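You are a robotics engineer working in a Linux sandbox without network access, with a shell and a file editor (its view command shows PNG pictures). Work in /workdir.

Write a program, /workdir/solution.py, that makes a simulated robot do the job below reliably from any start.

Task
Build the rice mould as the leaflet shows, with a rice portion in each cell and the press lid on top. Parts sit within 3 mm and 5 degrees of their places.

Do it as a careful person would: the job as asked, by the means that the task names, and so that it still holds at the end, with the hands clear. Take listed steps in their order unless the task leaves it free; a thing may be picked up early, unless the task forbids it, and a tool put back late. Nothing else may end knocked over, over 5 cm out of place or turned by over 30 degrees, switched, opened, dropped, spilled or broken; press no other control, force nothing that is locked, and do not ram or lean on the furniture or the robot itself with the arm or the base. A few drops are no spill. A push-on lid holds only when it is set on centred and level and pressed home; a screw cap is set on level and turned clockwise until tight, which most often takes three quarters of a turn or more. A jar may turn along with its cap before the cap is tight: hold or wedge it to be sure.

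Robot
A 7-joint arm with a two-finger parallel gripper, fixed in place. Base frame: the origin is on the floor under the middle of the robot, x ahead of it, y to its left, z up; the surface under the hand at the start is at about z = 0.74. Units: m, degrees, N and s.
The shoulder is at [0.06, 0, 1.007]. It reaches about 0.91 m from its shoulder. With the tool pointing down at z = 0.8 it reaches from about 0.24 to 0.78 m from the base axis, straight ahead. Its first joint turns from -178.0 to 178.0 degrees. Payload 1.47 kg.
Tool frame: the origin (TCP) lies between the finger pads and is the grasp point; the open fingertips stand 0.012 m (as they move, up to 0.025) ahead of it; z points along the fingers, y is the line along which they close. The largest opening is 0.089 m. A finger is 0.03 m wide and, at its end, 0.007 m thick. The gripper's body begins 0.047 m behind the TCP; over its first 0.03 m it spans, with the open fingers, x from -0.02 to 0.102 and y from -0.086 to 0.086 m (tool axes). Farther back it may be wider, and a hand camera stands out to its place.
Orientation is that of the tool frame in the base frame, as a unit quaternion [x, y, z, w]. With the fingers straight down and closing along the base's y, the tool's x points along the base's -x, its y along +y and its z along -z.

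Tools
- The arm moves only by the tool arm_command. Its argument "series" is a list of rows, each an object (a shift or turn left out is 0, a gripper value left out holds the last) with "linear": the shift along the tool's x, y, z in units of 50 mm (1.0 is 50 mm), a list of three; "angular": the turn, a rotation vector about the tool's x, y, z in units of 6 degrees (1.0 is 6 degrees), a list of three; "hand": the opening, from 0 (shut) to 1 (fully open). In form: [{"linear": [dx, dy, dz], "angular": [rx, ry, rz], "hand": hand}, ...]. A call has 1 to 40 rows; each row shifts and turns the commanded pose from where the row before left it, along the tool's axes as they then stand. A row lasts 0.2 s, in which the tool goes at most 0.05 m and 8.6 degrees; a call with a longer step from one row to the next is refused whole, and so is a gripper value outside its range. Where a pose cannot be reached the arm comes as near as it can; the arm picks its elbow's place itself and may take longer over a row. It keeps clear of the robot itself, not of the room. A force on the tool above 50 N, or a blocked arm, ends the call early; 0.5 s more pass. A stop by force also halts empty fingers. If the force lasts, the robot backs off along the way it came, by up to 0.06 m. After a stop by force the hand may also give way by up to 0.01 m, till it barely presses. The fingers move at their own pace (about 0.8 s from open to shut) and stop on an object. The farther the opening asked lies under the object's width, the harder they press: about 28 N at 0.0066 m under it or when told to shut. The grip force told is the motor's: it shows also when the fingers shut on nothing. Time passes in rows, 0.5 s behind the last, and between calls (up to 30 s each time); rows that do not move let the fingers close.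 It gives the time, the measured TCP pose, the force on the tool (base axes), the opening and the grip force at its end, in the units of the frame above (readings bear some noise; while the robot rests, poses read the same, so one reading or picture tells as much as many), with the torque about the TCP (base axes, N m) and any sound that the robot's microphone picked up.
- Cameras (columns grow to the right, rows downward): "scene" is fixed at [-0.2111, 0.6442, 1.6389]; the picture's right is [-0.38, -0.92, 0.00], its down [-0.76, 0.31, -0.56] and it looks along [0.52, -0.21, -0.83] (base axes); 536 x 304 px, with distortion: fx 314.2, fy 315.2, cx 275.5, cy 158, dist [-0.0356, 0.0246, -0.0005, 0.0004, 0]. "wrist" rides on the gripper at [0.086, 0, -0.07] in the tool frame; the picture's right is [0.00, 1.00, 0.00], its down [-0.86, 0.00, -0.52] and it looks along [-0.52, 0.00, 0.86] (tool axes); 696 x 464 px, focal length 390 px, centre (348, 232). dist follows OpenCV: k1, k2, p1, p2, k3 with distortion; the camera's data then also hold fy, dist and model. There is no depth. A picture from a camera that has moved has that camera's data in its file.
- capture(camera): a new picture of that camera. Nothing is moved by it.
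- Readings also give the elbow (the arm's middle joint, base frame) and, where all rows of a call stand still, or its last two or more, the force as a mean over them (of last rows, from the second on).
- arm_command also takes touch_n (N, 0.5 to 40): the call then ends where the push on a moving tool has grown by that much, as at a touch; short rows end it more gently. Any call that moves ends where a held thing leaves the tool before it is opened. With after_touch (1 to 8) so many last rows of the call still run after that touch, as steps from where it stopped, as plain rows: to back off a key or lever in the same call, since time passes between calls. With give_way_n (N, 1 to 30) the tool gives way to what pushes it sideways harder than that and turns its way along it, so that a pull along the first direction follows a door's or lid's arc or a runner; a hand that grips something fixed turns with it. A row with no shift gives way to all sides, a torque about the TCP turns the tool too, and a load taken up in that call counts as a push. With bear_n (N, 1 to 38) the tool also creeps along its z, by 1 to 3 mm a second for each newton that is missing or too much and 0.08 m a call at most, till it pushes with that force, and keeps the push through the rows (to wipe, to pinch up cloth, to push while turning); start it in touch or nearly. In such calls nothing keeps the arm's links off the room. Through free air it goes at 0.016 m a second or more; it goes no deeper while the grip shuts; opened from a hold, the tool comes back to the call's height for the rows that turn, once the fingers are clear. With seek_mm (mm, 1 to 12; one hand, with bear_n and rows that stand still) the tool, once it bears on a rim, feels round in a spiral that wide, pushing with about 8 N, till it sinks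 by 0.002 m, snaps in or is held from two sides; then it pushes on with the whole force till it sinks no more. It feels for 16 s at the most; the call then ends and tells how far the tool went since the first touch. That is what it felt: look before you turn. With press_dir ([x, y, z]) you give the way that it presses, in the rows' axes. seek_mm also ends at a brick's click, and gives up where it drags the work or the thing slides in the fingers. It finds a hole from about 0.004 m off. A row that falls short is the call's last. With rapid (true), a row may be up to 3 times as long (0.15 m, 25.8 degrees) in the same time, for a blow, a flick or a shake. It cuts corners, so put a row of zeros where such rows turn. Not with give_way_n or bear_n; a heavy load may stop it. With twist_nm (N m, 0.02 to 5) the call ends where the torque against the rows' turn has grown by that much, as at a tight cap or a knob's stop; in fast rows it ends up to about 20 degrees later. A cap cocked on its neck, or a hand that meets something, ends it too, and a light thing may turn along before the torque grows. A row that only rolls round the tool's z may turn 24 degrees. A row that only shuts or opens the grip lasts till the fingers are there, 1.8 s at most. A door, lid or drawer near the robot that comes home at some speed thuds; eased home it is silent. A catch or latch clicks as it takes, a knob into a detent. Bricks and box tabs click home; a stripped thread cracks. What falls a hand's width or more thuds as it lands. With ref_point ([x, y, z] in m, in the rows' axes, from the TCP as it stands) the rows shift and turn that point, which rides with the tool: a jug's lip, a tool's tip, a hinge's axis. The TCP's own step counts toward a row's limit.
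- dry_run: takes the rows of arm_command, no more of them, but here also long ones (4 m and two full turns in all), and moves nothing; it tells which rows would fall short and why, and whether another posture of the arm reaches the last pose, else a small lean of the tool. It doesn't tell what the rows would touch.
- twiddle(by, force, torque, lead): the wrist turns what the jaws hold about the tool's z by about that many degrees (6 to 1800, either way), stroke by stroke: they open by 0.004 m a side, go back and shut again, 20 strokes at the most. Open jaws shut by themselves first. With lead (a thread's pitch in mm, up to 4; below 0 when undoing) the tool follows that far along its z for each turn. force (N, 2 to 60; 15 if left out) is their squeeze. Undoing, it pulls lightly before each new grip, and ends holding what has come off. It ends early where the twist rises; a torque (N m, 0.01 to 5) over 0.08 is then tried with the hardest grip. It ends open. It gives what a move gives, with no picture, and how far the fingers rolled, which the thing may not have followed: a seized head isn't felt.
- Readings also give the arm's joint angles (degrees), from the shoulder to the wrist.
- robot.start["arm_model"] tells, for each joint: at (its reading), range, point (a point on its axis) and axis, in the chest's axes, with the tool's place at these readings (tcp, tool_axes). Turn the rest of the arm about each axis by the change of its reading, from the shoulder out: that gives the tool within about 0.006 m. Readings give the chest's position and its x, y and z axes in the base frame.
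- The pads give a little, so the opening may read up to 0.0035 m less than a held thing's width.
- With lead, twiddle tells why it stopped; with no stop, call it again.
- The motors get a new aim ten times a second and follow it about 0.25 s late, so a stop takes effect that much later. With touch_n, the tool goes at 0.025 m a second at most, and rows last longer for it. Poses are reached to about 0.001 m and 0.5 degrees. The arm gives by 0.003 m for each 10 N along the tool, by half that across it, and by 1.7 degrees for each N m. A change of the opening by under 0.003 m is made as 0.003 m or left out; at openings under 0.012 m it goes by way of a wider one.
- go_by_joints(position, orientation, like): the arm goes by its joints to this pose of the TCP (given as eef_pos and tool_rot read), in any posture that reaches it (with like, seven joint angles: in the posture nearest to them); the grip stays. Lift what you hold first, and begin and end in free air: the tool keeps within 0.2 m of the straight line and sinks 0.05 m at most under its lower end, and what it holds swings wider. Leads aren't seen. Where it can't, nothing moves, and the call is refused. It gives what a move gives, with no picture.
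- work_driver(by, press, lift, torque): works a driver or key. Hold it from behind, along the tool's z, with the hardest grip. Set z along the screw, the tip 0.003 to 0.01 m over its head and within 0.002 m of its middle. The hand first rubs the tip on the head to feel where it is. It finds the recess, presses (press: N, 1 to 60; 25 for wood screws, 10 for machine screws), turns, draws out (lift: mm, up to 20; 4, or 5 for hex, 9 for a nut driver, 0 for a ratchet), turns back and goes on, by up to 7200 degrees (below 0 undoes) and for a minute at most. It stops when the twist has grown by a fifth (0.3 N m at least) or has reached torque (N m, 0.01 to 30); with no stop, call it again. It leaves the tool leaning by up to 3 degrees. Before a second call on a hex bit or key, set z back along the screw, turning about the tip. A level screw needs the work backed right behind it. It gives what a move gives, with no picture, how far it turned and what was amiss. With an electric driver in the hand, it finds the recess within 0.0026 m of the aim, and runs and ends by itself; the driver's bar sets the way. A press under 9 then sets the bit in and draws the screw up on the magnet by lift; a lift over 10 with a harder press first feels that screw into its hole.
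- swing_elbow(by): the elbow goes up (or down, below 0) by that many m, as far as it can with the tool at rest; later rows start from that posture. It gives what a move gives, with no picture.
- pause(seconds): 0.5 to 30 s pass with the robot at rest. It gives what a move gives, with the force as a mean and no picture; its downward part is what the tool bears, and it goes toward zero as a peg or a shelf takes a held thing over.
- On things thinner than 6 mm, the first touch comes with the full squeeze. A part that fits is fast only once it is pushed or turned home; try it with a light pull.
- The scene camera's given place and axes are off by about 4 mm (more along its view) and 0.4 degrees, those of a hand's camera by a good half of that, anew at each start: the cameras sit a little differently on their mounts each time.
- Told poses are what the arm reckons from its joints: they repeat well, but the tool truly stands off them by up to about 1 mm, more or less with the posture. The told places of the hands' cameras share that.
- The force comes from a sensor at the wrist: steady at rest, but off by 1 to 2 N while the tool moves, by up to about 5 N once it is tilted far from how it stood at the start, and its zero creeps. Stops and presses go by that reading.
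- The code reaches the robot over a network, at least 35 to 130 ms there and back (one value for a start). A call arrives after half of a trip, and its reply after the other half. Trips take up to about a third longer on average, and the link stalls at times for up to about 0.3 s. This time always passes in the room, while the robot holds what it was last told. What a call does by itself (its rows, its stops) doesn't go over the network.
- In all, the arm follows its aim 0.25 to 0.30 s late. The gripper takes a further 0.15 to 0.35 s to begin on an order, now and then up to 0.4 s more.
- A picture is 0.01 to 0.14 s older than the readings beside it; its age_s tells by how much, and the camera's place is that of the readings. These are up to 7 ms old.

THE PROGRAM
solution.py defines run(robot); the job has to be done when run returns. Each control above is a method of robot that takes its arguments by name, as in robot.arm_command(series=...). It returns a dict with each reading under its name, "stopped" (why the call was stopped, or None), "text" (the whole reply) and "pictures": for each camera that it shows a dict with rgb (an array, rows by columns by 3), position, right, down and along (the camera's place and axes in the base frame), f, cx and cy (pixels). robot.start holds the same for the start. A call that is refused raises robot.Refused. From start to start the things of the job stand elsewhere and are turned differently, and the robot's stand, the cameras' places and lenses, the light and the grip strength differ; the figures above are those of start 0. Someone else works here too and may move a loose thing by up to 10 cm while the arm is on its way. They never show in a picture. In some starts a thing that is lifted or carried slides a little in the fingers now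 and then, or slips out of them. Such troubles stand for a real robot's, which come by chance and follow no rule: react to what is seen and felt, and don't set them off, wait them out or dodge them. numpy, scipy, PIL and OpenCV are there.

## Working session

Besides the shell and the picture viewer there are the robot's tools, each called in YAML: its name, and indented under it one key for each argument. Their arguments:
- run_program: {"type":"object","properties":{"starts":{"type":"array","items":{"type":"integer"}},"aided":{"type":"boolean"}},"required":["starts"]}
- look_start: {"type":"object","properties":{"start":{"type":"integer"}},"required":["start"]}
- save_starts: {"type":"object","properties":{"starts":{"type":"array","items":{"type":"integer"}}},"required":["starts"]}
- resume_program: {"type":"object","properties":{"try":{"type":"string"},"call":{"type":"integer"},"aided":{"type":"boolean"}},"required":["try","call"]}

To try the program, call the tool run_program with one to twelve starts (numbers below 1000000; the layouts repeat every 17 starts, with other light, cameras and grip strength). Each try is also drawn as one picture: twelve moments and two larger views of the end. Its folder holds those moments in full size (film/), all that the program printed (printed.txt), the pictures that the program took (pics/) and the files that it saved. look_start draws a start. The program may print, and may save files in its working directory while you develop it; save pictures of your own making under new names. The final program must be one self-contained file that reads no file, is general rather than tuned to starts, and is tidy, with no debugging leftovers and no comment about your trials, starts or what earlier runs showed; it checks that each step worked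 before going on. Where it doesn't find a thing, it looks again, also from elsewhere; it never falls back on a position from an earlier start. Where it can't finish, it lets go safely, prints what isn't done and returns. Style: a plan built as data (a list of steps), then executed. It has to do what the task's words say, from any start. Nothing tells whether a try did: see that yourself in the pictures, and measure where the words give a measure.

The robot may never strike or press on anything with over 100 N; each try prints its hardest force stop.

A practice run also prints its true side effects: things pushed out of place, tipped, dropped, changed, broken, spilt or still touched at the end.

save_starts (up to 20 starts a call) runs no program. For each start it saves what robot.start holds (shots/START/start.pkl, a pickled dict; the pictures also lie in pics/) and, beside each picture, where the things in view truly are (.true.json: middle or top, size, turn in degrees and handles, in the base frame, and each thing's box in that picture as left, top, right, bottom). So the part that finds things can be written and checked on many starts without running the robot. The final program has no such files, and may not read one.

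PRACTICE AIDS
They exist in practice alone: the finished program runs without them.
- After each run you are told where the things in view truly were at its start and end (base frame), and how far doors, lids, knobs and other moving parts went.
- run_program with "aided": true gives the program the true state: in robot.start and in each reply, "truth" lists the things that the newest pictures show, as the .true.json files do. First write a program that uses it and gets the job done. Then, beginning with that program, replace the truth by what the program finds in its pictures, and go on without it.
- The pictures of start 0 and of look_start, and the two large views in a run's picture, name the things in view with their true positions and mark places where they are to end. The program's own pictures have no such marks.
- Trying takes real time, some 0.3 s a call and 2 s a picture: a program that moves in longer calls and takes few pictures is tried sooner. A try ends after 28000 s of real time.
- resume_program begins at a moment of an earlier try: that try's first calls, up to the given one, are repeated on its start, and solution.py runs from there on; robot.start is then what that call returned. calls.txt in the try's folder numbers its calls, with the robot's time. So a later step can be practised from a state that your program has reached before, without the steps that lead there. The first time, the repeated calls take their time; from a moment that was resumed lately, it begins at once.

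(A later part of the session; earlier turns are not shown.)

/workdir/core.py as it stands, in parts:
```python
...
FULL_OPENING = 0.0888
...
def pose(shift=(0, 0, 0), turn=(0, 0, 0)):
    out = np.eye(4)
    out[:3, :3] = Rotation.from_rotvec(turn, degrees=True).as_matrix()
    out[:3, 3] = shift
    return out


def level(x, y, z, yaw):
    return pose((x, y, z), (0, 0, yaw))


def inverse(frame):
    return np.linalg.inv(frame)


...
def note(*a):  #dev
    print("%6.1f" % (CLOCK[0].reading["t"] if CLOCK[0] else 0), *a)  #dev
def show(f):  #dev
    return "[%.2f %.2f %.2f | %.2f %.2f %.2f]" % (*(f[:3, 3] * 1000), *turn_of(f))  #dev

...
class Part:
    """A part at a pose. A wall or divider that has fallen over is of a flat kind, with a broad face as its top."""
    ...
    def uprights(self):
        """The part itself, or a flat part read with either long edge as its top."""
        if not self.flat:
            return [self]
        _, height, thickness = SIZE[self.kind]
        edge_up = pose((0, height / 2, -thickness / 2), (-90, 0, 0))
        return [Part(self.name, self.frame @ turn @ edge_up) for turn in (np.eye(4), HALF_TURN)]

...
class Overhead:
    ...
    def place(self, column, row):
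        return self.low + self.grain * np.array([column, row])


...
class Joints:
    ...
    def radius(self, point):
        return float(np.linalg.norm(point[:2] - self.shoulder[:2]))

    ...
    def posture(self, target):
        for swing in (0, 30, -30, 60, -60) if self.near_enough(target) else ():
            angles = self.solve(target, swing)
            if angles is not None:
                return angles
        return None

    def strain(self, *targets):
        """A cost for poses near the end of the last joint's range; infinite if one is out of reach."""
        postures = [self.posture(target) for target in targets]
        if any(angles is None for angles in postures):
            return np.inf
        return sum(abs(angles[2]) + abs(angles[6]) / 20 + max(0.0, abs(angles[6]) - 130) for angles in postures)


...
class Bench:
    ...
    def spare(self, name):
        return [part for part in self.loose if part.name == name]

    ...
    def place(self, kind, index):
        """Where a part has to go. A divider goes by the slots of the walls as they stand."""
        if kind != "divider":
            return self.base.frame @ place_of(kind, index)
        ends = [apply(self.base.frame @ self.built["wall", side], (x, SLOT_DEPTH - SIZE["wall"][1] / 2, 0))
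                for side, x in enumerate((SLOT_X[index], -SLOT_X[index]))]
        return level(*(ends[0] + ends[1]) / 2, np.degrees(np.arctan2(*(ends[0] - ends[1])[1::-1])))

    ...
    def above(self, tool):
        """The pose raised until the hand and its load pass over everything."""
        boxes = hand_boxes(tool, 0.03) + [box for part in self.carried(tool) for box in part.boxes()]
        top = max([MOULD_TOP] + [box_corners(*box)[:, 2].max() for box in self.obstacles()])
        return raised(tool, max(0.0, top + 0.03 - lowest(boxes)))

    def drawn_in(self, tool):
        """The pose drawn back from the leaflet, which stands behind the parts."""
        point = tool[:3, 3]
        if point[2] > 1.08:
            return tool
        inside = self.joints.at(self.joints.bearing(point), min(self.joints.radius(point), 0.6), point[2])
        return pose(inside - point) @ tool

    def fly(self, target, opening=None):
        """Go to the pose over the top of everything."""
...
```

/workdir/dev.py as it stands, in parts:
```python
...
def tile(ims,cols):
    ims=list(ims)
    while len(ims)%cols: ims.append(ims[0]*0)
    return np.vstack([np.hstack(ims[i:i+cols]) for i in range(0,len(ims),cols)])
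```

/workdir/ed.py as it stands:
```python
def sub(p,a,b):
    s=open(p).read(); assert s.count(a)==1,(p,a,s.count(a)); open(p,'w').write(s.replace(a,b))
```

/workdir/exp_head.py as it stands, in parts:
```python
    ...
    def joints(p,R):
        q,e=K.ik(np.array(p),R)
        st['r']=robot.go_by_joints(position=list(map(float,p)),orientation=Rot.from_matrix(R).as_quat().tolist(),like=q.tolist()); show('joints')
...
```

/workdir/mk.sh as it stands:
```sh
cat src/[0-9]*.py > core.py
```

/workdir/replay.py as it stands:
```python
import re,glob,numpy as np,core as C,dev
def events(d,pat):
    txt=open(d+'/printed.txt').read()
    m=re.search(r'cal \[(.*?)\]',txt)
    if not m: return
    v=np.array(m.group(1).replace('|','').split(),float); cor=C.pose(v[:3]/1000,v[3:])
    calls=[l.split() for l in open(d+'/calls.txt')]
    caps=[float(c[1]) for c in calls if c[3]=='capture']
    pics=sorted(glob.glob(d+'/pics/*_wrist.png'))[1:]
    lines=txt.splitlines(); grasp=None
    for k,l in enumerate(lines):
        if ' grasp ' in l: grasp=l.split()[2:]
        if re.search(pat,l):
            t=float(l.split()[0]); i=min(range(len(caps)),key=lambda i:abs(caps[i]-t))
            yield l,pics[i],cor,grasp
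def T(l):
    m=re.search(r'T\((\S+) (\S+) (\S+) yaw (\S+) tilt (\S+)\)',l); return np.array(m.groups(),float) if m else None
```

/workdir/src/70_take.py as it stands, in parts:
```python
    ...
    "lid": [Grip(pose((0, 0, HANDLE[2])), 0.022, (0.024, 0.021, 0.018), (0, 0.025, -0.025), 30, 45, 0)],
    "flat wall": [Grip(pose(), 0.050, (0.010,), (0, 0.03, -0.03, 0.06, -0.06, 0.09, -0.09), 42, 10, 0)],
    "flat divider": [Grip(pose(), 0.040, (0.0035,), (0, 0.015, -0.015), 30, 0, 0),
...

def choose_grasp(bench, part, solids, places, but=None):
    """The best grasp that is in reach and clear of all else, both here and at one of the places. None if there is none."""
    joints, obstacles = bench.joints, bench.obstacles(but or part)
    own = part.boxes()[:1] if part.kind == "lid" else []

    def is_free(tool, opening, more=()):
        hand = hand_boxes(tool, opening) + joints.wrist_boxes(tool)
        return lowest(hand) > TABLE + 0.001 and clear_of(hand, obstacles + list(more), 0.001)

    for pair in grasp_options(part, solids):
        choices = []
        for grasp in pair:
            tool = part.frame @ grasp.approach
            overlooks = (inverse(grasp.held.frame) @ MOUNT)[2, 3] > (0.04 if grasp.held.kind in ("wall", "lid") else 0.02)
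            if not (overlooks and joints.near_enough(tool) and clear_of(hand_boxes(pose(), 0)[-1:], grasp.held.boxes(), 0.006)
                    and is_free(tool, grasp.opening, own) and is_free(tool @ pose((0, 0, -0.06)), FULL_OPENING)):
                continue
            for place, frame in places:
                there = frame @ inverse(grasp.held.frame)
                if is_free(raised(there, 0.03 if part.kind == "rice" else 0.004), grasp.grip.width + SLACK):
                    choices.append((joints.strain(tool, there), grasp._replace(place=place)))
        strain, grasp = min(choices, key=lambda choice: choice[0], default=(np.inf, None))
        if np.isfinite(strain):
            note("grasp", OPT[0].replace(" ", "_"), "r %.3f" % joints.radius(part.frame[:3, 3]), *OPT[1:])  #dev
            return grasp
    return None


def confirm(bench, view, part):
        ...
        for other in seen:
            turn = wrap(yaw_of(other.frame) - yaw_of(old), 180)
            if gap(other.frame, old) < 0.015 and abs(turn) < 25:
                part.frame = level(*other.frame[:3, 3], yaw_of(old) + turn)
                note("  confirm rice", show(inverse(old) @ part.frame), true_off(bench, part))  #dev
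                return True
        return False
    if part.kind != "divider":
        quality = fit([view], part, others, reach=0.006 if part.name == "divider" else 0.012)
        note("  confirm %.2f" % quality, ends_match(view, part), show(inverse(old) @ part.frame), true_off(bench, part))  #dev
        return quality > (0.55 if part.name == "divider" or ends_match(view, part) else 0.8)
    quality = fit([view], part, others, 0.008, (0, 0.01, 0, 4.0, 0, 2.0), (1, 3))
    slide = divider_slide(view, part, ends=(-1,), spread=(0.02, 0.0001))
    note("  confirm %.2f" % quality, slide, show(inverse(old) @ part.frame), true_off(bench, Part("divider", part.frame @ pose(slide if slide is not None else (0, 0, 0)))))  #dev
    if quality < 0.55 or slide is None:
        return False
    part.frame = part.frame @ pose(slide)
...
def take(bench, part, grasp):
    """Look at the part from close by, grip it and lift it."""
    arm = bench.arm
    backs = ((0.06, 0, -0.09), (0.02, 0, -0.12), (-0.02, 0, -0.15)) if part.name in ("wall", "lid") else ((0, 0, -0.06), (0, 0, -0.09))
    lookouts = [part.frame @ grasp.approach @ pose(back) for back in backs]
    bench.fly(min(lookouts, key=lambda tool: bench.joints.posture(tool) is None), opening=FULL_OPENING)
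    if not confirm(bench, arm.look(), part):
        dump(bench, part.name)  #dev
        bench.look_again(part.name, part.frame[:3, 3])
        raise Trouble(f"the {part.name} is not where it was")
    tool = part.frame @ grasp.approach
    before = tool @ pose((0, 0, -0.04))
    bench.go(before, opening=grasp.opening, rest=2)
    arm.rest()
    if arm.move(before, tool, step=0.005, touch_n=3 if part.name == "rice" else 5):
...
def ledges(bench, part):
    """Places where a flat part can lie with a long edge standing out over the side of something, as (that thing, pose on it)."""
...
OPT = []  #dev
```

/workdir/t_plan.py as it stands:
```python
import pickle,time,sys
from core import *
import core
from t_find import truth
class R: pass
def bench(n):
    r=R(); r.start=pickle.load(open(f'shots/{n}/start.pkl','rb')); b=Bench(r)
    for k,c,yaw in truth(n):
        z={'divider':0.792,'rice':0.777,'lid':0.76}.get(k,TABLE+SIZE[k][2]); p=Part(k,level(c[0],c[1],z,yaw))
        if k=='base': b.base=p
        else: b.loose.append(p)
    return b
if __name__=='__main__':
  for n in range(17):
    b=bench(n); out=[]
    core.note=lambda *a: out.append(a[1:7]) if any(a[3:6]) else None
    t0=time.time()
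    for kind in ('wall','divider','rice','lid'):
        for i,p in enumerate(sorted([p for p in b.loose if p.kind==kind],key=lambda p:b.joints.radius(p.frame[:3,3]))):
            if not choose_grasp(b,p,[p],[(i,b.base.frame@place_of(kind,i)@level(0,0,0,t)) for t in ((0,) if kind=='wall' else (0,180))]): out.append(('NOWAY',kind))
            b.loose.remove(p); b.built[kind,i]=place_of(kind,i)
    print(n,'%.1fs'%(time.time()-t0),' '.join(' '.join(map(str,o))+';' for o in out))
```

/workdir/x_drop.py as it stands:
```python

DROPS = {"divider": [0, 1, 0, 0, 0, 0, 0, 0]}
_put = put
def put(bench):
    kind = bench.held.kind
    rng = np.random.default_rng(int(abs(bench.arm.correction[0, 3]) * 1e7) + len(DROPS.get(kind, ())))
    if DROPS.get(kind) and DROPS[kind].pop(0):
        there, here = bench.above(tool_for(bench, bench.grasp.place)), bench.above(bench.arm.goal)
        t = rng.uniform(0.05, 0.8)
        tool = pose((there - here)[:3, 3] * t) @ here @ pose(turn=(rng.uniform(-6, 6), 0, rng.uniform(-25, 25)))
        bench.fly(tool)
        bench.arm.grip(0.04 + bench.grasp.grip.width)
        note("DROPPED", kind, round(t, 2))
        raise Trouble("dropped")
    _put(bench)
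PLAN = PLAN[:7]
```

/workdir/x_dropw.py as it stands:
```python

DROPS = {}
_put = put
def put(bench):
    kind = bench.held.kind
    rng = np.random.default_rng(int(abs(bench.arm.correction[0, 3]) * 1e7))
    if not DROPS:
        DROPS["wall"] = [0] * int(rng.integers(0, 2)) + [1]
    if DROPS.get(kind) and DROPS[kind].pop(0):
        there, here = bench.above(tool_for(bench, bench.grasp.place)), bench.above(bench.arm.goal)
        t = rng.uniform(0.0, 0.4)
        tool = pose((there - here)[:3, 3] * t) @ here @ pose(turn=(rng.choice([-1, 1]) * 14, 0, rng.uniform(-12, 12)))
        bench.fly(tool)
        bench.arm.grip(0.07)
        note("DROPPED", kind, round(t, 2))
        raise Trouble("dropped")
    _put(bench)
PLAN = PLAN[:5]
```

run_program:
  starts: [51,53,54,56,58,60]
  aided: true

```text
start 51: the program ran to its end; ended at 106 s after 58 calls; force stops 0; side effects: none; picture: runs/021_start51/film.png
truly, at the start (base frame, m): mould base middle [0.353, 0.315, 0.753], turned -56.0 degrees; slotted wall middle [0.33, 0.713, 0.765], turned -55.0 degrees; slotted wall middle [0.261, 0.631, 0.765], turned 149.0 degrees; divider middle [0.121, 0.64, 0.772], turned -46.0 degrees; divider middle [0.146, 0.614, 0.772], turned -46.0 degrees; divider middle [0.171, 0.588, 0.772], turned -46.0 degrees; divider middle [0.196, 0.562, 0.772], turned -46.0 degrees; divider middle [0.221, 0.536, 0.772], turned -46.0 degrees; divider middle [0.246, 0.51, 0.772], turned -46.0 degrees; rice portion middle [0.645, 0.139, 0.76], turned -18.0 degrees; rice portion middle [0.711, 0.117, 0.76], turned -18.0 degrees; rice portion middle [0.778, 0.096, 0.76], turned -18.0 degrees; rice portion middle [0.703, 0.206, 0.76], turned -18.0 degrees; rice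 portion middle [0.77, 0.185, 0.76], turned -18.0 degrees; press lid middle [0.536, 0.483, 0.764], turned 118.0 degrees; red tray middle [0.724, 0.156, 0.745], turned -18.0 degrees
truly, at the end (base frame, m): mould base middle [0.353, 0.315, 0.753], turned -56.0 degrees; slotted wall middle [0.33, 0.713, 0.765], turned -55.0 degrees; slotted wall middle [0.311, 0.287, 0.772], turned 124.0 degrees; divider middle [0.102, 0.618, 0.772], turned -46.0 degrees; divider middle [0.142, 0.607, 0.772], turned -46.0 degrees; divider middle [0.171, 0.588, 0.772], turned -46.0 degrees; divider middle [0.196, 0.562, 0.772], turned -46.0 degrees; divider middle [0.221, 0.536, 0.772], turned -46.0 degrees; divider middle [0.246, 0.51, 0.772], turned -46.0 degrees; rice portion middle [0.645, 0.139, 0.76], turned -18.0 degrees; rice portion middle [0.711, 0.117, 0.76], turned -18.0 degrees; rice portion middle [0.778, 0.096, 0.76], turned -18.0 degrees; rice portion middle [0.703, 0.206, 0.76], turned -18.0 degrees; rice portion middle [0.77, 0.185, 0.76], turned -18.0 degrees; press lid middle [0.536, 0.483, 0.764], turned 118.0 degrees; divider rack middle [0.183, 0.575, 0.751], turned -46.0 degrees

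start 53: the program ran to its end; ended at 178 s after 120 calls; force stops 0; side effects: none; picture: runs/021_start53/film.png
truly, at the start (base frame, m): mould base middle [0.534, -0.006, 0.753], turned -73.0 degrees; slotted wall middle [0.775, 0.32, 0.765], turned -91.0 degrees; slotted wall middle [0.66, 0.345, 0.765], turned 85.0 degrees; divider middle [0.561, 0.385, 0.772], turned -101.0 degrees; divider middle [0.554, 0.35, 0.772], turned -101.0 degrees; divider middle [0.547, 0.315, 0.772], turned -101.0 degrees; divider middle [0.54, 0.279, 0.772], turned -101.0 degrees; divider middle [0.533, 0.244, 0.772], turned -101.0 degrees; divider middle [0.526, 0.209, 0.772], turned -101.0 degrees; rice portion middle [0.538, -0.263, 0.76], turned -114.0 degrees; rice portion middle [0.51, -0.327, 0.76], turned -114.0 degrees; rice portion middle [0.481, -0.391, 0.76], turned -114.0 degrees; rice portion middle [0.599, -0.328, 0.76], turned -114.0 degrees; rice portion middle [0.57, -0.392, 0.76], turned -114.0 degrees; press lid middle [0.75, 0.013, 0.764], turned -103.0 degrees; divider rack middle [0.543, 0.297, 0.751], turned -101.0 degrees
truly, at the end (base frame, m): mould base middle [0.534, -0.006, 0.753], turned -73.0 degrees; slotted wall middle [0.5, -0.015, 0.781], turned 107.0 degrees; slotted wall middle [0.567, 0.005, 0.781], turned -73.0 degrees; divider middle [0.561, 0.384, 0.772], turned -101.0 degrees; divider middle [0.554, 0.349, 0.772], turned -101.0 degrees; divider middle [0.547, 0.314, 0.772], turned -101.0 degrees; divider middle [0.54, 0.278, 0.772], turned -101.0 degrees; divider middle [0.533, 0.243, 0.772], turned -101.0 degrees; divider middle [0.568, -0.115, 0.786], turned -73.0 degrees; rice portion middle [0.538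, -0.263, 0.76], turned -114.0 degrees; rice portion middle [0.51, -0.327, 0.76], turned -114.0 degrees; rice portion middle [0.481, -0.391, 0.76], turned -114.0 degrees; rice portion middle [0.599, -0.328, 0.76], turned -114.0 degrees; press lid middle [0.75, 0.013, 0.764], turned -103.0 degrees; red tray middle [0.547, -0.344, 0.745], turned -114.0 degrees; divider rack middle [0.543, 0.296, 0.751], turned -101.0 degrees

start 54: the program ran to its end; ended at 156 s after 105 calls; force stops 0; side effects: none; picture: runs/021_start54/film.png
truly, at the start (base frame, m): mould base middle [0.493, -0.064, 0.753], turned 10.0 degrees; slotted wall middle [0.716, 0.339, 0.765], turned -90.0 degrees; slotted wall middle [0.615, 0.339, 0.765], turned 74.0 degrees; divider middle [0.457, 0.39, 0.772], turned -77.0 degrees; divider middle [0.466, 0.355, 0.772], turned -77.0 degrees; divider middle [0.474, 0.32, 0.772], turned -77.0 degrees; divider middle [0.482, 0.285, 0.772], turned -77.0 degrees; divider middle [0.491, 0.25, 0.772], turned -77.0 degrees; divider middle [0.499, 0.215, 0.772], turned -77.0 degrees; rice portion middle [0.537, -0.236, 0.76], turned -91.0 degrees; rice portion middle [0.536, -0.306, 0.76], turned -91.0 degrees; rice portion middle [0.535, -0.376, 0.76], turned -91.0 degrees; rice portion middle [0.618, -0.272, 0.76], turned -91.0 degrees; rice portion middle [0.617, -0.342, 0.76], turned -91.0 degrees; press lid middle [0.585, 0.105, 0.764], turned -10.0 degrees; divider rack middle [0.478, 0.302, 0.751], turned -77.0 degrees
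truly, at the end (base frame, m): mould base middle [0.493, -0.064, 0.753], turned 10.0 degrees; slotted wall middle [0.5, -0.099, 0.781], turned -170.0 degrees; slotted wall middle [0.487, -0.03, 0.781], turned 10.0 degrees; divider middle [0.457, 0.39, 0.772], turned -77.0 degrees; divider middle [0.466, 0.355, 0.772], turned -77.0 degrees; divider middle [0.38, -0.083, 0.786], turned -170.0 degrees; rice portion middle [0.537, -0.236, 0.76], turned -91.0 degrees; rice portion middle [0.536, -0.306, 0.76], turned -91.0 degrees; rice portion middle [0.535, -0.376, 0.76], turned -91.0 degrees; rice portion middle [0.618, -0.272, 0.76], turned -91.0 degrees; rice portion middle [0.617, -0.342, 0.76], turned -91.0 degrees; press lid middle [0.585, 0.105, 0.764], turned -10.0 degrees; red tray middle [0.577, -0.307, 0.745], turned -91.0 degrees; divider rack middle [0.478, 0.302, 0.751], turned -77.0 degrees

start 56: the program ran to its end; ended at 94 s after 55 calls; force stops 0; side effects: none; picture: runs/021_start56/film.png
truly, at the start (base frame, m): mould base middle [0.46, 0.059, 0.753], turned -94.0 degrees; slotted wall middle [0.593, 0.335, 0.765], turned -87.0 degrees; slotted wall middle [0.659, 0.336, 0.765], turned 76.0 degrees; divider middle [0.348, 0.458, 0.772], turned -82.0 degrees; divider middle [0.353, 0.422, 0.772], turned -82.0 degrees; divider middle [0.358, 0.386, 0.772], turned -82.0 degrees; divider middle [0.363, 0.351, 0.772], turned -82.0 degrees; divider middle [0.368, 0.315, 0.772], turned -82.0 degrees; divider middle [0.373, 0.279, 0.772], turned -82.0 degrees; rice portion middle [0.389, -0.196, 0.76], turned -87.0 degrees; rice portion middle [0.393, -0.266, 0.76], turned -87.0 degrees; rice portion middle [0.396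, -0.336, 0.76], turned -87.0 degrees; rice portion middle [0.473, -0.227, 0.76], turned -87.0 degrees; rice portion middle [0.476, -0.297, 0.76], turned -87.0 degrees; press lid middle [0.616, -0.055, 0.764], turned -79.0 degrees; divider rack middle [0.36, 0.369, 0.751], turned -82.0 degrees
truly, at the end (base frame, m): mould base middle [0.46, 0.059, 0.753], turned -94.0 degrees; slotted wall middle [0.41, 0.062, 0.772], turned -94.0 degrees; slotted wall middle [0.683, 0.33, 0.746], turned 77.0 degrees; divider middle [0.348, 0.458, 0.772], turned -82.0 degrees; divider middle [0.353, 0.422, 0.772], turned -82.0 degrees; divider middle [0.358, 0.386, 0.772], turned -82.0 degrees; divider middle [0.363, 0.351, 0.772], turned -82.0 degrees; divider middle [0.368, 0.315, 0.772], turned -82.0 degrees; divider middle [0.373, 0.279, 0.772], turned -82.0 degrees; rice portion middle [0.389, -0.196, 0.76], turned -87.0 degrees; rice portion middle [0.393, -0.266, 0.76], turned -87.0 degrees; rice portion middle [0.396, -0.336, 0.76], turned -87.0 degrees; rice portion middle [0.473, -0.227, 0.76], turned -87.0 degrees; press lid middle [0.616, -0.055, 0.764], turned -79.0 degrees; divider rack middle [0.36, 0.369, 0.751], turned -82.0 degrees; red tray middle [0.434, -0.264, 0.745], turned -87.0 degrees

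start 58: the program ran to its end; ended at 221 s after 122 calls; force stops 0; side effects: none; picture: runs/021_start58/film.png
truly, at the start (base frame, m): mould base middle [0.59, 0.057, 0.753], turned 12.0 degrees; slotted wall middle [0.632, 0.408, 0.765], turned -84.0 degrees; slotted wall middle [0.587, 0.359, 0.765], turned 92.0 degrees; divider middle [0.509, 0.46, 0.772], turned -107.0 degrees; divider middle [0.498, 0.425, 0.772], turned -107.0 degrees; divider middle [0.488, 0.391, 0.772], turned -107.0 degrees; divider middle [0.477, 0.356, 0.772], turned -107.0 degrees; divider middle [0.466, 0.322, 0.772], turned -107.0 degrees; divider middle [0.455, 0.288, 0.772], turned -107.0 degrees; rice portion middle [0.516, -0.163, 0.76], turned -63.0 degrees; rice portion middle [0.547, -0.226, 0.76], turned -63.0 degrees; rice portion middle [0.578, -0.289, 0.76], turned -63.0 degrees; rice portion middle [0.605, -0.158, 0.76], turned -63.0 degrees; rice portion middle [0.636, -0.221, 0.76], turned -63.0 degrees; press lid middle [0.723, 0.342, 0.764], turned 84.0 degrees; divider rack middle [0.482, 0.374, 0.751], turned -107.0 degrees
truly, at the end (base frame, m): mould base middle [0.59, 0.057, 0.753], turned 12.0 degrees; slotted wall middle [0.632, 0.408, 0.765], turned -84.0 degrees; slotted wall middle [0.52, 0.292, 0.746], turned 72.0 degrees; divider middle [0.507, 0.46, 0.772], turned -108.0 degrees; divider middle [0.496, 0.428, 0.772], turned -108.0 degrees; divider middle [0.485, 0.394, 0.772], turned -108.0 degrees; divider middle [0.473, 0.358, 0.772], turned -108.0 degrees; divider middle [0.462, 0.323, 0.772], turned -108.0 degrees; divider middle [0.451, 0.289, 0.772], turned -108.0 degrees; rice portion middle [0.516, -0.163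, 0.76], turned -63.0 degrees; rice portion middle [0.547, -0.226, 0.76], turned -63.0 degrees; rice portion middle [0.578, -0.289, 0.76], turned -63.0 degrees; rice portion middle [0.605, -0.158, 0.76], turned -63.0 degrees; rice portion middle [0.636, -0.221, 0.76], turned -63.0 degrees; press lid middle [0.723, 0.342, 0.764], turned 84.0 degrees

start 60: the program ran to its end; ended at 165 s after 90 calls; force stops 0; side effects: none; picture: runs/021_start60/film.png
truly, at the start (base frame, m): mould base middle [0.671, -0.049, 0.753], turned -100.0 degrees; slotted wall middle [0.893, 0.226, 0.765], turned -88.0 degrees; slotted wall middle [0.811, 0.294, 0.765], turned 68.0 degrees; divider middle [0.662, 0.341, 0.772], turned -96.0 degrees; divider middle [0.659, 0.305, 0.772], turned -96.0 degrees; divider middle [0.655, 0.269, 0.772], turned -96.0 degrees; divider middle [0.651, 0.234, 0.772], turned -96.0 degrees; divider middle [0.647, 0.198, 0.772], turned -96.0 degrees; divider middle [0.644, 0.162, 0.772], turned -96.0 degrees; rice portion middle [0.545, -0.293, 0.76], turned -87.0 degrees; rice portion middle [0.548, -0.363, 0.76], turned -87.0 degrees; rice portion middle [0.552, -0.433, 0.76], turned -87.0 degrees; rice portion middle [0.628, -0.324, 0.76], turned -87.0 degrees; rice portion middle [0.632, -0.394, 0.76], turned -87.0 degrees; press lid middle [0.86, -0.074, 0.764], turned -95.0 degrees; red tray middle [0.589, -0.361, 0.745], turned -87.0 degrees
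truly, at the end (base frame, m): mould base middle [0.671, -0.049, 0.753], turned -100.0 degrees; slotted wall middle [0.934, 0.194, 0.746], turned -70.0 degrees; slotted wall middle [0.706, -0.055, 0.781], turned -100.0 degrees; divider middle [0.662, 0.341, 0.772], turned -96.0 degrees; divider middle [0.659, 0.305, 0.772], turned -96.0 degrees; divider middle [0.655, 0.269, 0.772], turned -96.0 degrees; divider middle [0.651, 0.234, 0.772], turned -96.0 degrees; divider middle [0.647, 0.198, 0.772], turned -96.0 degrees; divider middle [0.644, 0.162, 0.772], turned -96.0 degrees; rice portion middle [0.545, -0.293, 0.76], turned -87.0 degrees; rice portion middle [0.548, -0.363, 0.76], turned -87.0 degrees; rice portion middle [0.552, -0.433, 0.76], turned -87.0 degrees; rice portion middle [0.628, -0.324, 0.76], turned -87.0 degrees; rice portion middle [0.632, -0.394, 0.76], turned -87.0 degrees; press lid middle [0.86, -0.074, 0.764], turned -95.0 degrees; divider rack middle [0.653, 0.251, 0.751], turned -96.0 degrees
```

```bash
cd /workdir; for d in runs/021_start*; do echo "--- $d"; sed -n '/DROPPED/,$p' $d/printed.txt | grep -vE '^(wall|divider)|track|inhand' | cut -c1-200 | head -24; done
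```

```text
--- runs/021_start51
  55.5 DROPPED wall 0.03
  55.5 TROUBLE dropped
  55.5 LOST wall [263.17 621.74 885.42 | 4.91 18.36 153.18]
  68.5 survey {'wall': [0.99, (0.9, 'flat wall')]}
  68.5   TRUTH [('wall', [0.33, 0.713, 0.765], -55.0, 0), ('wall', [0.264, 0.627, 0.746], 128.0, 90)]
  68.5 grasp wall r 0.380 0 0 35 0.033 0.012
  68.5 grasp flat_wall r 0.660 0 0 0 0.01 0.05
  68.5   ledge base [0.00 51.00 12.00 | 0.00 0.00 0.00]
  79.7   confirm 0.91 2 [0.56 -0.68 0.00 | 0.00 0.00 -0.08] T(-0.8 0.8 0.0 yaw 0 tilt 90)
  86.0   grip 0.0499 27.8 [-0.1, -0.1, 0.1] [0.08 0.08 -0.10 | 0.31 -0.15 0.10]
  92.8   ledge moved [0.00 -0.42 0.00 | 0.00 0.00 -0.03]
 102.5 grasp wall r 0.381 0 0 35 0.033 0.012
 104.3 TROUBLE a pose is out of reach
 104.3 grasp wall r 0.381 0 0 35 0.033 0.012
 104.3 TROUBLE a pose is out of reach
 104.3 grasp wall r 0.381 0 0 35 0.033 0.012
 104.3 TROUBLE a pose is out of reach
 104.3 grasp wall r 0.381 0 0 35 0.033 0.012
 104.3 TROUBLE a pose is out of reach
 104.3 grasp wall r 0.381 0 0 35 0.033 0.012
 104.3 TROUBLE a pose is out of reach
 104.3 grasp wall r 0.381 0 0 35 0.033 0.012
 104.3 TROUBLE a pose is out of reach
Not done: wall 1, wall 2, divider 1
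--- runs/021_start53
  83.2 DROPPED wall 0.17
  83.2 TROUBLE dropped
  83.2 LOST wall [723.62 261.65 885.56 | 23.47 -21.69 -98.13]
  88.9 survey {'wall': [(0.85, 'flat wall')]}
  88.9   TRUTH [('wall', [0.744, 0.238, 0.746], -115.0, 90), ('wall', [0.567, 0.005, 0.781], -73.0, 0)]
  88.9 grasp wall r 0.425 0 0 35 0.033 0.012
  88.9 grasp flat_wall r 0.724 0 -6 0 0.01 0.05
  88.9   ledge base [0.00 51.00 12.00 | 0.00 0.00 0.00]
  96.8   confirm 0.95 1 [12.43 -0.39 0.00 | 0.00 0.00 -0.07] T(-12.0 -0.2 0.0 yaw 0 tilt 90)
 102.8   grip 0.05 27.8 [-0.1, -0.2, 0.4] [0.07 0.52 0.32 | 0.16 -0.06 -0.06]
 119.0 grasp wall r 0.425 0 0 35 0.033 0.012
 125.0   confirm 0.93 2 [11.83 -0.18 0.00 | 0.00 0.00 -0.03] T(1.0 -0.4 0.0 yaw -0 tilt 90)
 131.3   grip 0.0216 27.8 [-1.7, 0.4, 9.3] [0.13 -4.99 -1.05 | 1.29 -0.17 -0.31]
 138.4   hold quality 0.97
 138.4   held [-0.80 0.27 3.67 | 0.00 -0.99 -0.08] T(1.2 0.4 -0.7 yaw -0 tilt 1)
 141.4   hold quality 0.97
 141.4   held [-0.00 -0.01 0.04 | 0.00 0.00 -0.02] T(1.0 -0.3 -0.3 yaw -0 tilt 0)
 144.9   seat 0 [-0.01 -0.22 -0.12 | 0.04 -0.16 0.02] [-0.3, -0.4, 2.1] [0.26, 0.17, 0.02]
 149.2   check 1.00 [-0.01 -0.23 0.31 | -0.00 -0.27 0.12]
 149.2   placed T(1.4 -0.5 0.0 yaw -0 tilt 0)
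 149.2 == divider 1
 149.2 grasp divider r 0.509 0 0 0 0.025 0.004
 155.1   confirm 0.94 [-3.76216463e-03  0.00000000e+00 -8.44856909e-08] [0.00 4.33 0.02 | 1.15 0.00 -0.29] T(-0.1 -1.6 0.0 yaw 0 tilt 0)
 160.5   grip 0.0041 25.2 [0.3, 0.1, 0.3] [-0.03 0.28 -0.08 | -0.01 -0.12 0.23]
--- runs/021_start54
  54.9 DROPPED wall 0.12
  54.9 TROUBLE dropped
  54.9 LOST wall [595.64 293.23 885.85 | -12.72 -8.98 79.17]
  64.6 survey {'wall': [1.0, 1.0]}
  64.6   TRUTH [('wall', [0.716, 0.339, 0.765], -90.0, 0), ('wall', [0.612, 0.302, 0.765], 79.0, 0)]
  64.6 grasp wall r 0.627 0 0 0 0.033 0.012
  70.9   confirm 1.00 2 [0.29 -1.12 0.00 | 0.00 0.00 -0.07] T(-0.0 -1.4 0.0 yaw -0 tilt 0)
  76.2   grip 0.012 27.9 [0.0, -0.3, 0.2] [-0.04 -0.04 0.53 | -0.03 -0.32 0.16]
  83.7   hold quality 0.90
  83.7   held [0.61 -0.82 0.89 | 0.01 -0.10 0.14] T(1.2 0.1 -0.5 yaw 0 tilt 0)
  86.8   hold quality 0.93
  86.8   held [-0.00 -0.00 0.01 | 0.00 -0.03 0.01] T(1.0 -0.2 -0.2 yaw 0 tilt 0)
  90.5   seat 0 [0.70 0.19 -0.70 | -0.09 -0.10 -0.19] [-0.8, 0.2, 2.3] [-0.04, 0.14, 0.0]
  95.0   check 1.00 [0.56 0.04 0.82 | 0.00 0.10 0.14]
  95.0   placed T(1.1 -0.2 0.0 yaw 0 tilt 0)
  95.0 == wall 2
  95.0 grasp wall r 0.736 0 0 5 0.033 0.012
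 101.8   confirm 1.00 1 [0.12 2.07 0.00 | 0.00 0.00 -0.05] T(0.5 1.1 0.0 yaw -1 tilt 0)
 108.2   grip 0.012 28.4 [-0.2, 0.2, -0.2] [-0.40 -0.06 1.86 | 0.22 -0.26 -0.05]
 116.5   hold quality 0.85
 116.5   held [-0.70 0.55 1.59 | -0.00 2.69 -0.13] T(0.8 0.5 0.9 yaw 1 tilt 0)
 119.6   hold quality 0.82
 119.6   held [0.42 -0.14 -0.49 | 0.00 -0.63 -0.02] T(0.2 0.3 1.7 yaw 1 tilt 3)
 123.0   seat 0 [0.85 0.20 -2.91 | 0.07 -0.12 0.10] [-0.2, 0.4, 0.0] [-0.03, -0.15, -0.01]
--- runs/021_start56
  56.1 DROPPED wall 0.04
  56.1 TROUBLE dropped
  56.1 LOST wall [586.26 321.58 886.36 | 10.88 -10.39 -75.44]
  61.6 survey {'wall': [(0.9, 'flat wall'), (0.89, 'flat wall')]}
  61.6   TRUTH [('wall', [0.573, 0.309, 0.746], -73.0, 90), ('wall', [0.683, 0.33, 0.746], 77.0, 90)]
  61.6 grasp wall r 0.354 0 0 35 0.033 0.012
  61.6 grasp flat_wall r 0.597 0 0 0 0.01 0.05
  61.6   ledge base [0.00 51.00 12.00 | 0.00 0.00 0.00]
  70.8   confirm 0.93 0 [0.97 -0.43 0.00 | 0.00 0.00 -0.00] T(-0.4 -1.3 0.0 yaw 0 tilt 90)
  76.6   grip 0.05 27.9 [-0.5, 0.0, 0.5] [0.17 -0.17 -0.02 | 0.23 0.12 0.01]
  81.7   ledge moved [-0.00 -0.30 0.00 | 0.00 0.00 0.10]
  91.4 grasp wall r 0.354 0 0 35 0.033 0.012
  92.3 TROUBLE a pose is out of reach
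  92.3 grasp wall r 0.354 0 0 35 0.033 0.012
  92.3 TROUBLE a pose is out of reach
  92.3 grasp wall r 0.354 0 0 35 0.033 0.012
  92.3 TROUBLE a pose is out of reach
  92.3 grasp wall r 0.354 0 0 35 0.033 0.012
  92.3 TROUBLE a pose is out of reach
  92.3 grasp wall r 0.354 0 0 35 0.033 0.012
  92.3 TROUBLE a pose is out of reach
  92.3 grasp wall r 0.354 0 0 35 0.033 0.012
  92.3 TROUBLE a pose is out of reach
Not done: wall 1, wall 2, divider 1
--- runs/021_start58
  56.8 DROPPED wall 0.27
  56.8 TROUBLE dropped
  56.8 LOST wall [587.13 286.39 884.75 | 10.76 11.27 91.46]
  61.8 survey {'wall': [(0.88, 'flat wall'), 0.83]}
  61.8   TRUTH [('wall', [0.632, 0.408, 0.765], -84.0, 0), ('wall', [0.537, 0.286, 0.746], 68.0, 90)]
  61.8 grasp wall r 0.391 0 0 35 0.033 0.012
  61.8 grasp flat_wall r 0.555 0.06 0 5 0.01 0.05
  61.8   ledge base [-143.00 0.00 12.00 | 0.00 0.00 90.00]
  71.1   confirm 0.90 1 [0.40 -0.93 0.00 | 0.00 0.00 -0.10] T(-0.7 -0.5 0.0 yaw -0 tilt 90)
  77.0   grip 0.0 22.6 [2.4, -0.1, 11.2] [3.13 2.82 -9.32 | -0.36 0.51 0.01]
  77.9 STOPPED stopped in row 1: the held thing left the tool; the commanded pose is now the measured one [0.56, 0.3412, 0.7953] 0.0
  77.9 TROUBLE a move was stopped: stopped in row 1: the held thing left the tool; th
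  77.9 LOST flat wall [536.23 286.62 778.37 | 4.63 3.04 68.16]
  89.4 survey {'wall': [0.99, (0.88, 'flat wall')]}
  89.4   TRUTH [('wall', [0.632, 0.408, 0.765], -84.0, 0), ('wall', [0.52, 0.292, 0.746], 72.0, 90)]
  89.4 grasp wall r 0.391 0 0 35 0.033 0.012
  89.4 grasp flat_wall r 0.544 -0.06 0 0 0.01 0.05
  89.4   ledge base [-143.00 0.00 12.00 | 0.00 0.00 90.00]
  98.7   confirm 0.90 1 [11.86 -0.59 0.00 | 0.00 0.00 -0.11] T(-12.3 -0.8 0.0 yaw -0 tilt 90)
 114.2 survey {'wall': [0.99, (0.88, 'flat wall')]}
 114.2 TROUBLE the fingers met something on their way to the wall
 114.2 grasp wall r 0.391 0 0 35 0.033 0.012
 114.2 grasp flat_wall r 0.545 -0.06 0 0 0.01 0.05
 114.2   ledge base [-143.00 0.00 12.00 | 0.00 0.00 90.00]
--- runs/021_start60
 118.7 DROPPED wall 0.07
 118.7 TROUBLE dropped
 118.7 LOST wall [873.37 207.90 880.89 | 41.23 -42.22 -76.28]
 126.9 survey {'wall': [(0.85, 'flat wall')]}
 126.9   TRUTH [('wall', [0.934, 0.194, 0.746], -70.0, 90), ('wall', [0.706, -0.055, 0.781], -100.0, 0)]
 126.9 grasp wall r 0.562 0 0 35 0.033 0.012
 126.9 grasp wall r 0.814 0.04 30 50 0.033 0.012
 132.7 survey {'wall': [(0.86, 'flat wall')]}
 132.7 TROUBLE no wall can be found and taken
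 132.7 grasp wall r 0.562 0 0 35 0.033 0.012
 132.7 grasp wall r 0.814 0.04 30 50 0.033 0.012
 138.3 survey {'wall': [(0.86, 'flat wall')]}
 138.3 TROUBLE no wall can be found and taken
 138.3 grasp wall r 0.562 0 0 35 0.033 0.012
 138.3 grasp wall r 0.814 0.04 30 50 0.033 0.012
 143.9 survey {'wall': [(0.86, 'flat wall')]}
 143.9 TROUBLE no wall can be found and taken
 143.9 grasp wall r 0.562 0 0 35 0.033 0.012
 143.9 grasp wall r 0.814 0.04 30 50 0.033 0.012
 149.4 survey {'wall': [(0.85, 'flat wall')]}
 149.4 TROUBLE no wall can be found and taken
 149.4 grasp wall r 0.562 0 0 35 0.033 0.012
 149.4 grasp wall r 0.814 0.04 30 50 0.033 0.012
 155.2 survey {'wall': [(0.86, 'flat wall')]}
```

```bash
cd /workdir; sed -n '/DROPPED/,$p' runs/021_start58/printed.txt | grep -E 'STOP|TROUBLE|confirm|grip' | cut -c1-160 | head; awk '$2>69 && $2<116' runs/021_start58/calls.txt | cut -c1-170; python3 - <<'E'
import replay,cv2,dev
ims=[cv2.imread(p) for l,p,c,g in replay.events('runs/021_start58','confirm')][1:5]
cv2.imwrite('o.png',dev.tile(ims,2))
E
```

```text
  56.8 TROUBLE dropped
  71.1   confirm 0.90 1 [0.40 -0.93 0.00 | 0.00 0.00 -0.10] T(-0.7 -0.5 0.0 yaw -0 tilt 90)
  77.0   grip 0.0 22.6 [2.4, -0.1, 11.2] [3.13 2.82 -9.32 | -0.36 0.51 0.01]
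  77.9 STOPPED stopped in row 1: the held thing left the tool; the commanded pose is now the measured one [0.56, 0.3412, 0.7953] 0.0
  77.9 TROUBLE a move was stopped: stopped in row 1: the held thing left the tool; th
  98.7   confirm 0.90 1 [11.86 -0.59 0.00 | 0.00 0.00 -0.11] T(-12.3 -0.8 0.0 yaw -0 tilt 90)
 114.2 TROUBLE the fingers met something on their way to the wall
 124.7   confirm 0.90 1 [11.36 -0.29 0.00 | 0.00 0.00 -0.05] T(-12.1 -1.0 0.0 yaw -0 tilt 90)
 140.4 TROUBLE the fingers met something on their way to the wall
 150.4   confirm 0.90 1 [11.95 -0.43 0.00 | 0.00 0.00 -0.06] T(-12.6 -0.8 0.0 yaw -0 tilt 90)
37 70.0 s arm_command
38 71.1 s pause
39 71.3 s capture
40 72.8 s arm_command
41 75.0 s arm_command
42 77.0 s arm_command
43 77.9 s arm_command
44 79.5 s arm_command
45 80.6 s arm_command
46 82.4 s go_by_joints
47 83.5 s pause
48 83.6 s capture
49 88.3 s arm_command
50 89.4 s pause
51 89.6 s capture
52 96.7 s go_by_joints
53 97.6 s arm_command
54 98.7 s pause
55 98.8 s capture
56 100.3 s arm_command
57 102.2 s arm_command
58 103.0 s arm_command
59 104.6 s arm_command
60 106.3 s go_by_joints
61 107.4 s pause
62 107.5 s capture
63 113.1 s arm_command
64 114.2 s pause
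65 114.3 s capture
```

View /workdir/o.png

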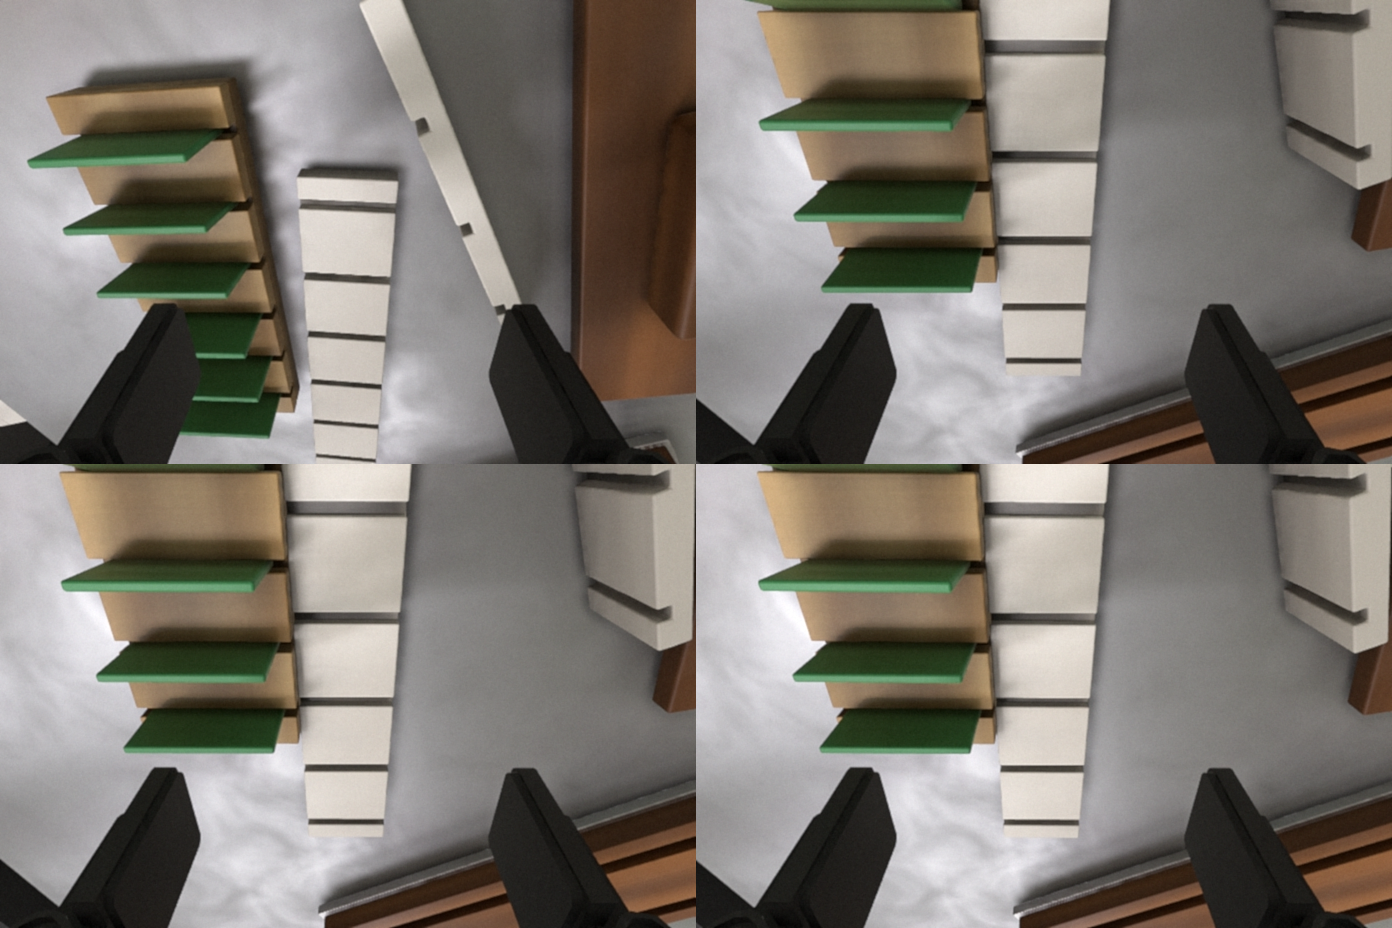

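```bash
cd /workdir; python3 - <<'E'
from ed import sub
sub('src/70_take.py','(0, 0.03, -0.03, 0.06, -0.06, 0.09, -0.09), 42, 10, 0)','(0, 0.03, -0.03, 0.06, -0.06, 0.09, -0.09, 0.11, -0.11), 42, 0, 0)')
sub('src/70_take.py','reach=0.006 if part.name == "divider" else 0.012)','reach=0.006 if part.flat else 0.012)')
sub('src/70_take.py','''def choose_grasp(bench,''','''def lookout(bench, part, tool):
    """A pose behind the grasp pose from which the hand sees the part, or None if the arm cannot get to one."""
    long = part.name in ("wall", "lid")
    for back in ((0.06, 0, -0.09), (0.02, 0, -0.12), (-0.02, 0, -0.15)) * long + ((0, 0, -0.06), (0, 0, -0.09)):
        there = tool @ pose(back)
        if np.isfinite(bench.joints.strain(there, bench.drawn_in(bench.above(there)))):
            return there
    return None


def choose_grasp(bench,''')
sub('src/70_take.py','''                    choices.append((joints.strain(tool, there), grasp._replace(place=place)))
        strain, grasp = min(choices, key=lambda choice: choice[0], default=(np.inf, None))
        if np.isfinite(strain):
            note("grasp", OPT[0].replace(" ", "_"), "r %.3f" % joints.radius(part.frame[:3, 3]), *OPT[1:])  #dev
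            return grasp
''','''                    choices.append((joints.strain(tool, there), grasp._replace(place=place)))
        for strain, grasp in sorted(choices, key=lambda choice: choice[0]):
            if np.isfinite(strain) and lookout(bench, part, part.frame @ grasp.approach) is not None:
                note("grasp", OPT[0].replace(" ", "_"), "r %.3f" % joints.radius(part.frame[:3, 3]), *OPT[1:])  #dev
                return grasp
''')
sub('src/70_take.py','''    backs = ((0.06, 0, -0.09), (0.02, 0, -0.12), (-0.02, 0, -0.15)) if part.name in ("wall", "lid") else ((0, 0, -0.06), (0, 0, -0.09))
    lookouts = [part.frame @ grasp.approach @ pose(back) for back in backs]
    bench.fly(min(lookouts, key=lambda tool: bench.joints.posture(tool) is None), opening=FULL_OPENING)
''','''    bench.fly(lookout(bench, part, part.frame @ grasp.approach), opening=FULL_OPENING)
''')
E
sh mk.sh; cat > t_51.py <<'E'
from t_plan import *
core.note=lambda *a: print(*a)
for n,(x,y,yaw) in ((0,(0.264,0.627,128)),(5,(0.573,0.309,-73))):
    b=bench(n); ws=sorted(b.spare('wall'),key=lambda p:b.joints.radius(p.frame[:3,3])); b.loose.remove(ws[0])
    p=Part('flat wall',level(x,y,0.752,yaw)); b.loose.append(p)
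    places=[(i,b.place('wall',i)) for i in (0,1)]
    for ledge,on_it in ledges(b,p):
        laid=Part(p.kind,ledge.frame@on_it); print(ledge.kind,show(on_it))
        g=choose_grasp(b,laid,laid.uprights()[:1],places,but=p)
        if g:
            t=laid.frame@g.approach; lo=lookout(b,laid,t); print('  ',show(inverse(t)@lo),b.joints.posture(t).round(),b.joints.posture(lo).round(), b.joints.posture(b.above(t)))
E
OMP_NUM_THREADS=1 python3 t_51.py;  OMP_NUM_THREADS=1 python3 t_plan.py
```

```text
base [-0.00 -51.00 12.00 | 0.00 0.00 180.00]
grasp wall r 0.381 0 6 35 0.033 0.012
   [60.00 0.00 -90.00 | -0.00 -0.00 0.00] [  63.    1.    0.  166. -136.   45.   75.] [  88.  -15.    0.  171. -100.   47.   56.] [  56.9991539   -23.99757812    0.          168.95802384 -121.40178096
   29.05964185   49.18993728]
base [143.00 -0.00 12.00 | -0.00 -0.00 -90.00]
grasp wall r 0.422 0 0 35 0.033 0.012
   [60.00 0.00 -90.00 | 0.00 -0.00 -0.00] [  3.  32.   0. 116.  47.  75. -62.] [ -1.  40.   0.  93.  42.  88. -53.] [  2.15938675  20.96754831   0.         116.73445233  44.60356732
  82.34393034 -54.76764843]
base [-143.00 0.00 12.00 | 0.00 0.00 90.00]
grasp wall r 0.483 -0.07 0 35 0.033 0.012
   [60.00 0.00 -90.00 | 0.00 -0.00 -0.00] [  87.   44.    0.   94.  -29.   91. -114.] [  96.   44.    0.   83.  -23.  103. -112.] [  87.60119631   35.03811781    0.           93.36417406  -29.49930504
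   99.2329792  -118.10904641]
lid [-125.00 0.00 12.00 | 0.00 0.00 90.00]
grasp wall r 0.652 0 0 40 0.027 0.012
   [20.00 0.00 -120.00 | -0.00 -0.00 -0.00] [ 18.  58.   0.  70.  52.  74. -36.] [  9.  64.   0.  47.  46.  90. -28.] [ 17.03471474  49.15816362   0.          70.58889873  50.03724331
  78.9189257  -29.70291979]
lid [125.00 -0.00 12.00 | -0.00 -0.00 -90.00]
grasp wall r 0.725 0 -30 55 0.033 0.012
   [-20.00 0.00 -150.00 | 0.00 -0.00 0.00] [ 68.  70.   0.  47. -49.  68.  52.] [ 79.  56.   0.  55. -46.  79.  54.] [ 68.80175303  61.87414944   0.          47.58145485 -47.18083958
  73.30989849  46.57875192]
base [0.00 51.00 12.00 | 0.00 0.00 0.00]
grasp wall r 0.480 0 6 50 0.033 0.012
   [0.00 0.00 -60.00 | -0.00 0.00 0.00] [40. 52.  0. 70. 10. 97. 96.] [ 39.  61.   0.  47.  10. 111.  97.] [ 39.95704673  46.59724007   0.          66.68907342  10.2015481
 105.84349013  97.43428651]
base [-0.00 -51.00 12.00 | 0.00 0.00 180.00]
grasp wall r 0.355 0 12 35 0.033 0.012
   [60.00 0.00 -90.00 | 0.00 -0.00 0.00] [  31.   -1.    0.  169. -123.   49.   70.] [ 59. -12.   0. 169. -86.  54.  54.] [  -4.1304988   -33.60961551   30.          172.82374729 -104.28414755
   21.6228454    45.13491348]
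base [143.00 -0.00 12.00 | -0.00 -0.00 -90.00]
grasp wall r 0.399 0 0 40 0.033 0.012
   [60.00 -0.00 -90.00 | -0.00 0.00 -0.00] [-36.  27.   0. 122.  44.  70. -62.] [-40.  33.   0. 100.  39.  83. -54.] [-36.8143017   15.53869594   0.         121.98249579  41.01105987
  78.8294873  -54.66079778]
base [-143.00 0.00 12.00 | 0.00 0.00 90.00]
grasp wall r 0.457 0 0 35 0.033 0.012
   [60.00 -0.00 -90.00 | -0.00 0.00 0.00] [ 45.  48.   0.  87. -32.  92.  62.] [ 47.  68.   0.  43. -34. 113.  50.] [ 45.55501433  38.78023506   0.          87.46666154 -32.59361482
  99.40770954  57.97211461]
lid [125.00 -0.00 12.00 | -0.00 -0.00 -90.00]
grasp wall r 0.606 0 12 40 0.027 0.012
   [60.00 -0.00 -90.00 | 0.00 0.00 0.00] [-35.  68.   0.  51.  42.  93. 129.] [-43.  61.   0.  54.  38. 100. 126.] [-35.43169779  59.56793696   0.          51.35508668  42.42346705
  98.5511962  134.22149778]
base [0.00 51.00 12.00 | 0.00 0.00 0.00]
grasp wall r 0.454 0.02 0 50 0.027 0.012
   [0.00 0.00 -60.00 | -0.00 0.00 -0.00] [  2.  48.   0.  78.   4.  94. -85.] [  2.  54.   0.  59.   4. 106. -85.] [  1.96183883  41.5679917    0.          75.10566282   3.92990206
 103.13793363 -84.53715246]
0 0.4s wall r 0.762 0 12 5 0.033; rice r 0.724 0 -6 0 0.019; rice r 0.734 0 0 -5 0.019;
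1 0.4s 
2 0.4s wall r 0.783 0 6 15 0.033;
3 0.4s wall r 0.738 0 12 0 0.033;
4 0.4s wall r 0.722 0 6 0 0.033;
5 0.4s 
6 0.6s wall r 0.772 0 0 -15 0.033; wall r 0.869 0.07 30 10 0.033; lid r 0.729 0 0 5 0.024;
7 0.4s lid r 0.746 0 -6 -5 0.024;
8 0.4s 
9 0.6s wall r 0.806 0 -30 -5 0.033; wall r 0.863 0 6 40 0.033; lid r 0.803 0 0 20 0.021;
10 0.4s wall r 0.724 0 6 0 0.033; rice r 0.742 0 -12 0 0.019; rice r 0.757 0 -18 0 0.019; lid r 0.766 0 0 15 0.024;
11 0.4s rice r 0.747 0 -12 0 0.019;
12 0.4s 
13 0.4s wall r 0.785 0 0 20 0.033;
14 0.4s 
15 0.4s wall r 0.798 0 6 20 0.033; lid r 0.719 0 -6 0 0.024;
16 0.4s lid r 0.724 0 6 0 0.024;
```

```bash
cd /workdir; python3 - <<'E'
from ed import sub
sub('src/50_arm.py','''infinite if one is out of reach."""''','''infinite if one is out of reach or folds the arm up."""''')
sub('src/50_arm.py','if any(angles is None for angles in postures):','if any(angles is None or angles[3] > 155 for angles in postures):')
sub('x_drop.py','t = rng.uniform(0.05, 0.8)','t = rng.uniform(0.0, 0.7)')
E
sh mk.sh; OMP_NUM_THREADS=1 python3 t_plan.py | grep -c NOWAY; cat core.py x_dropw.py > solution.py
```

```text
0
```

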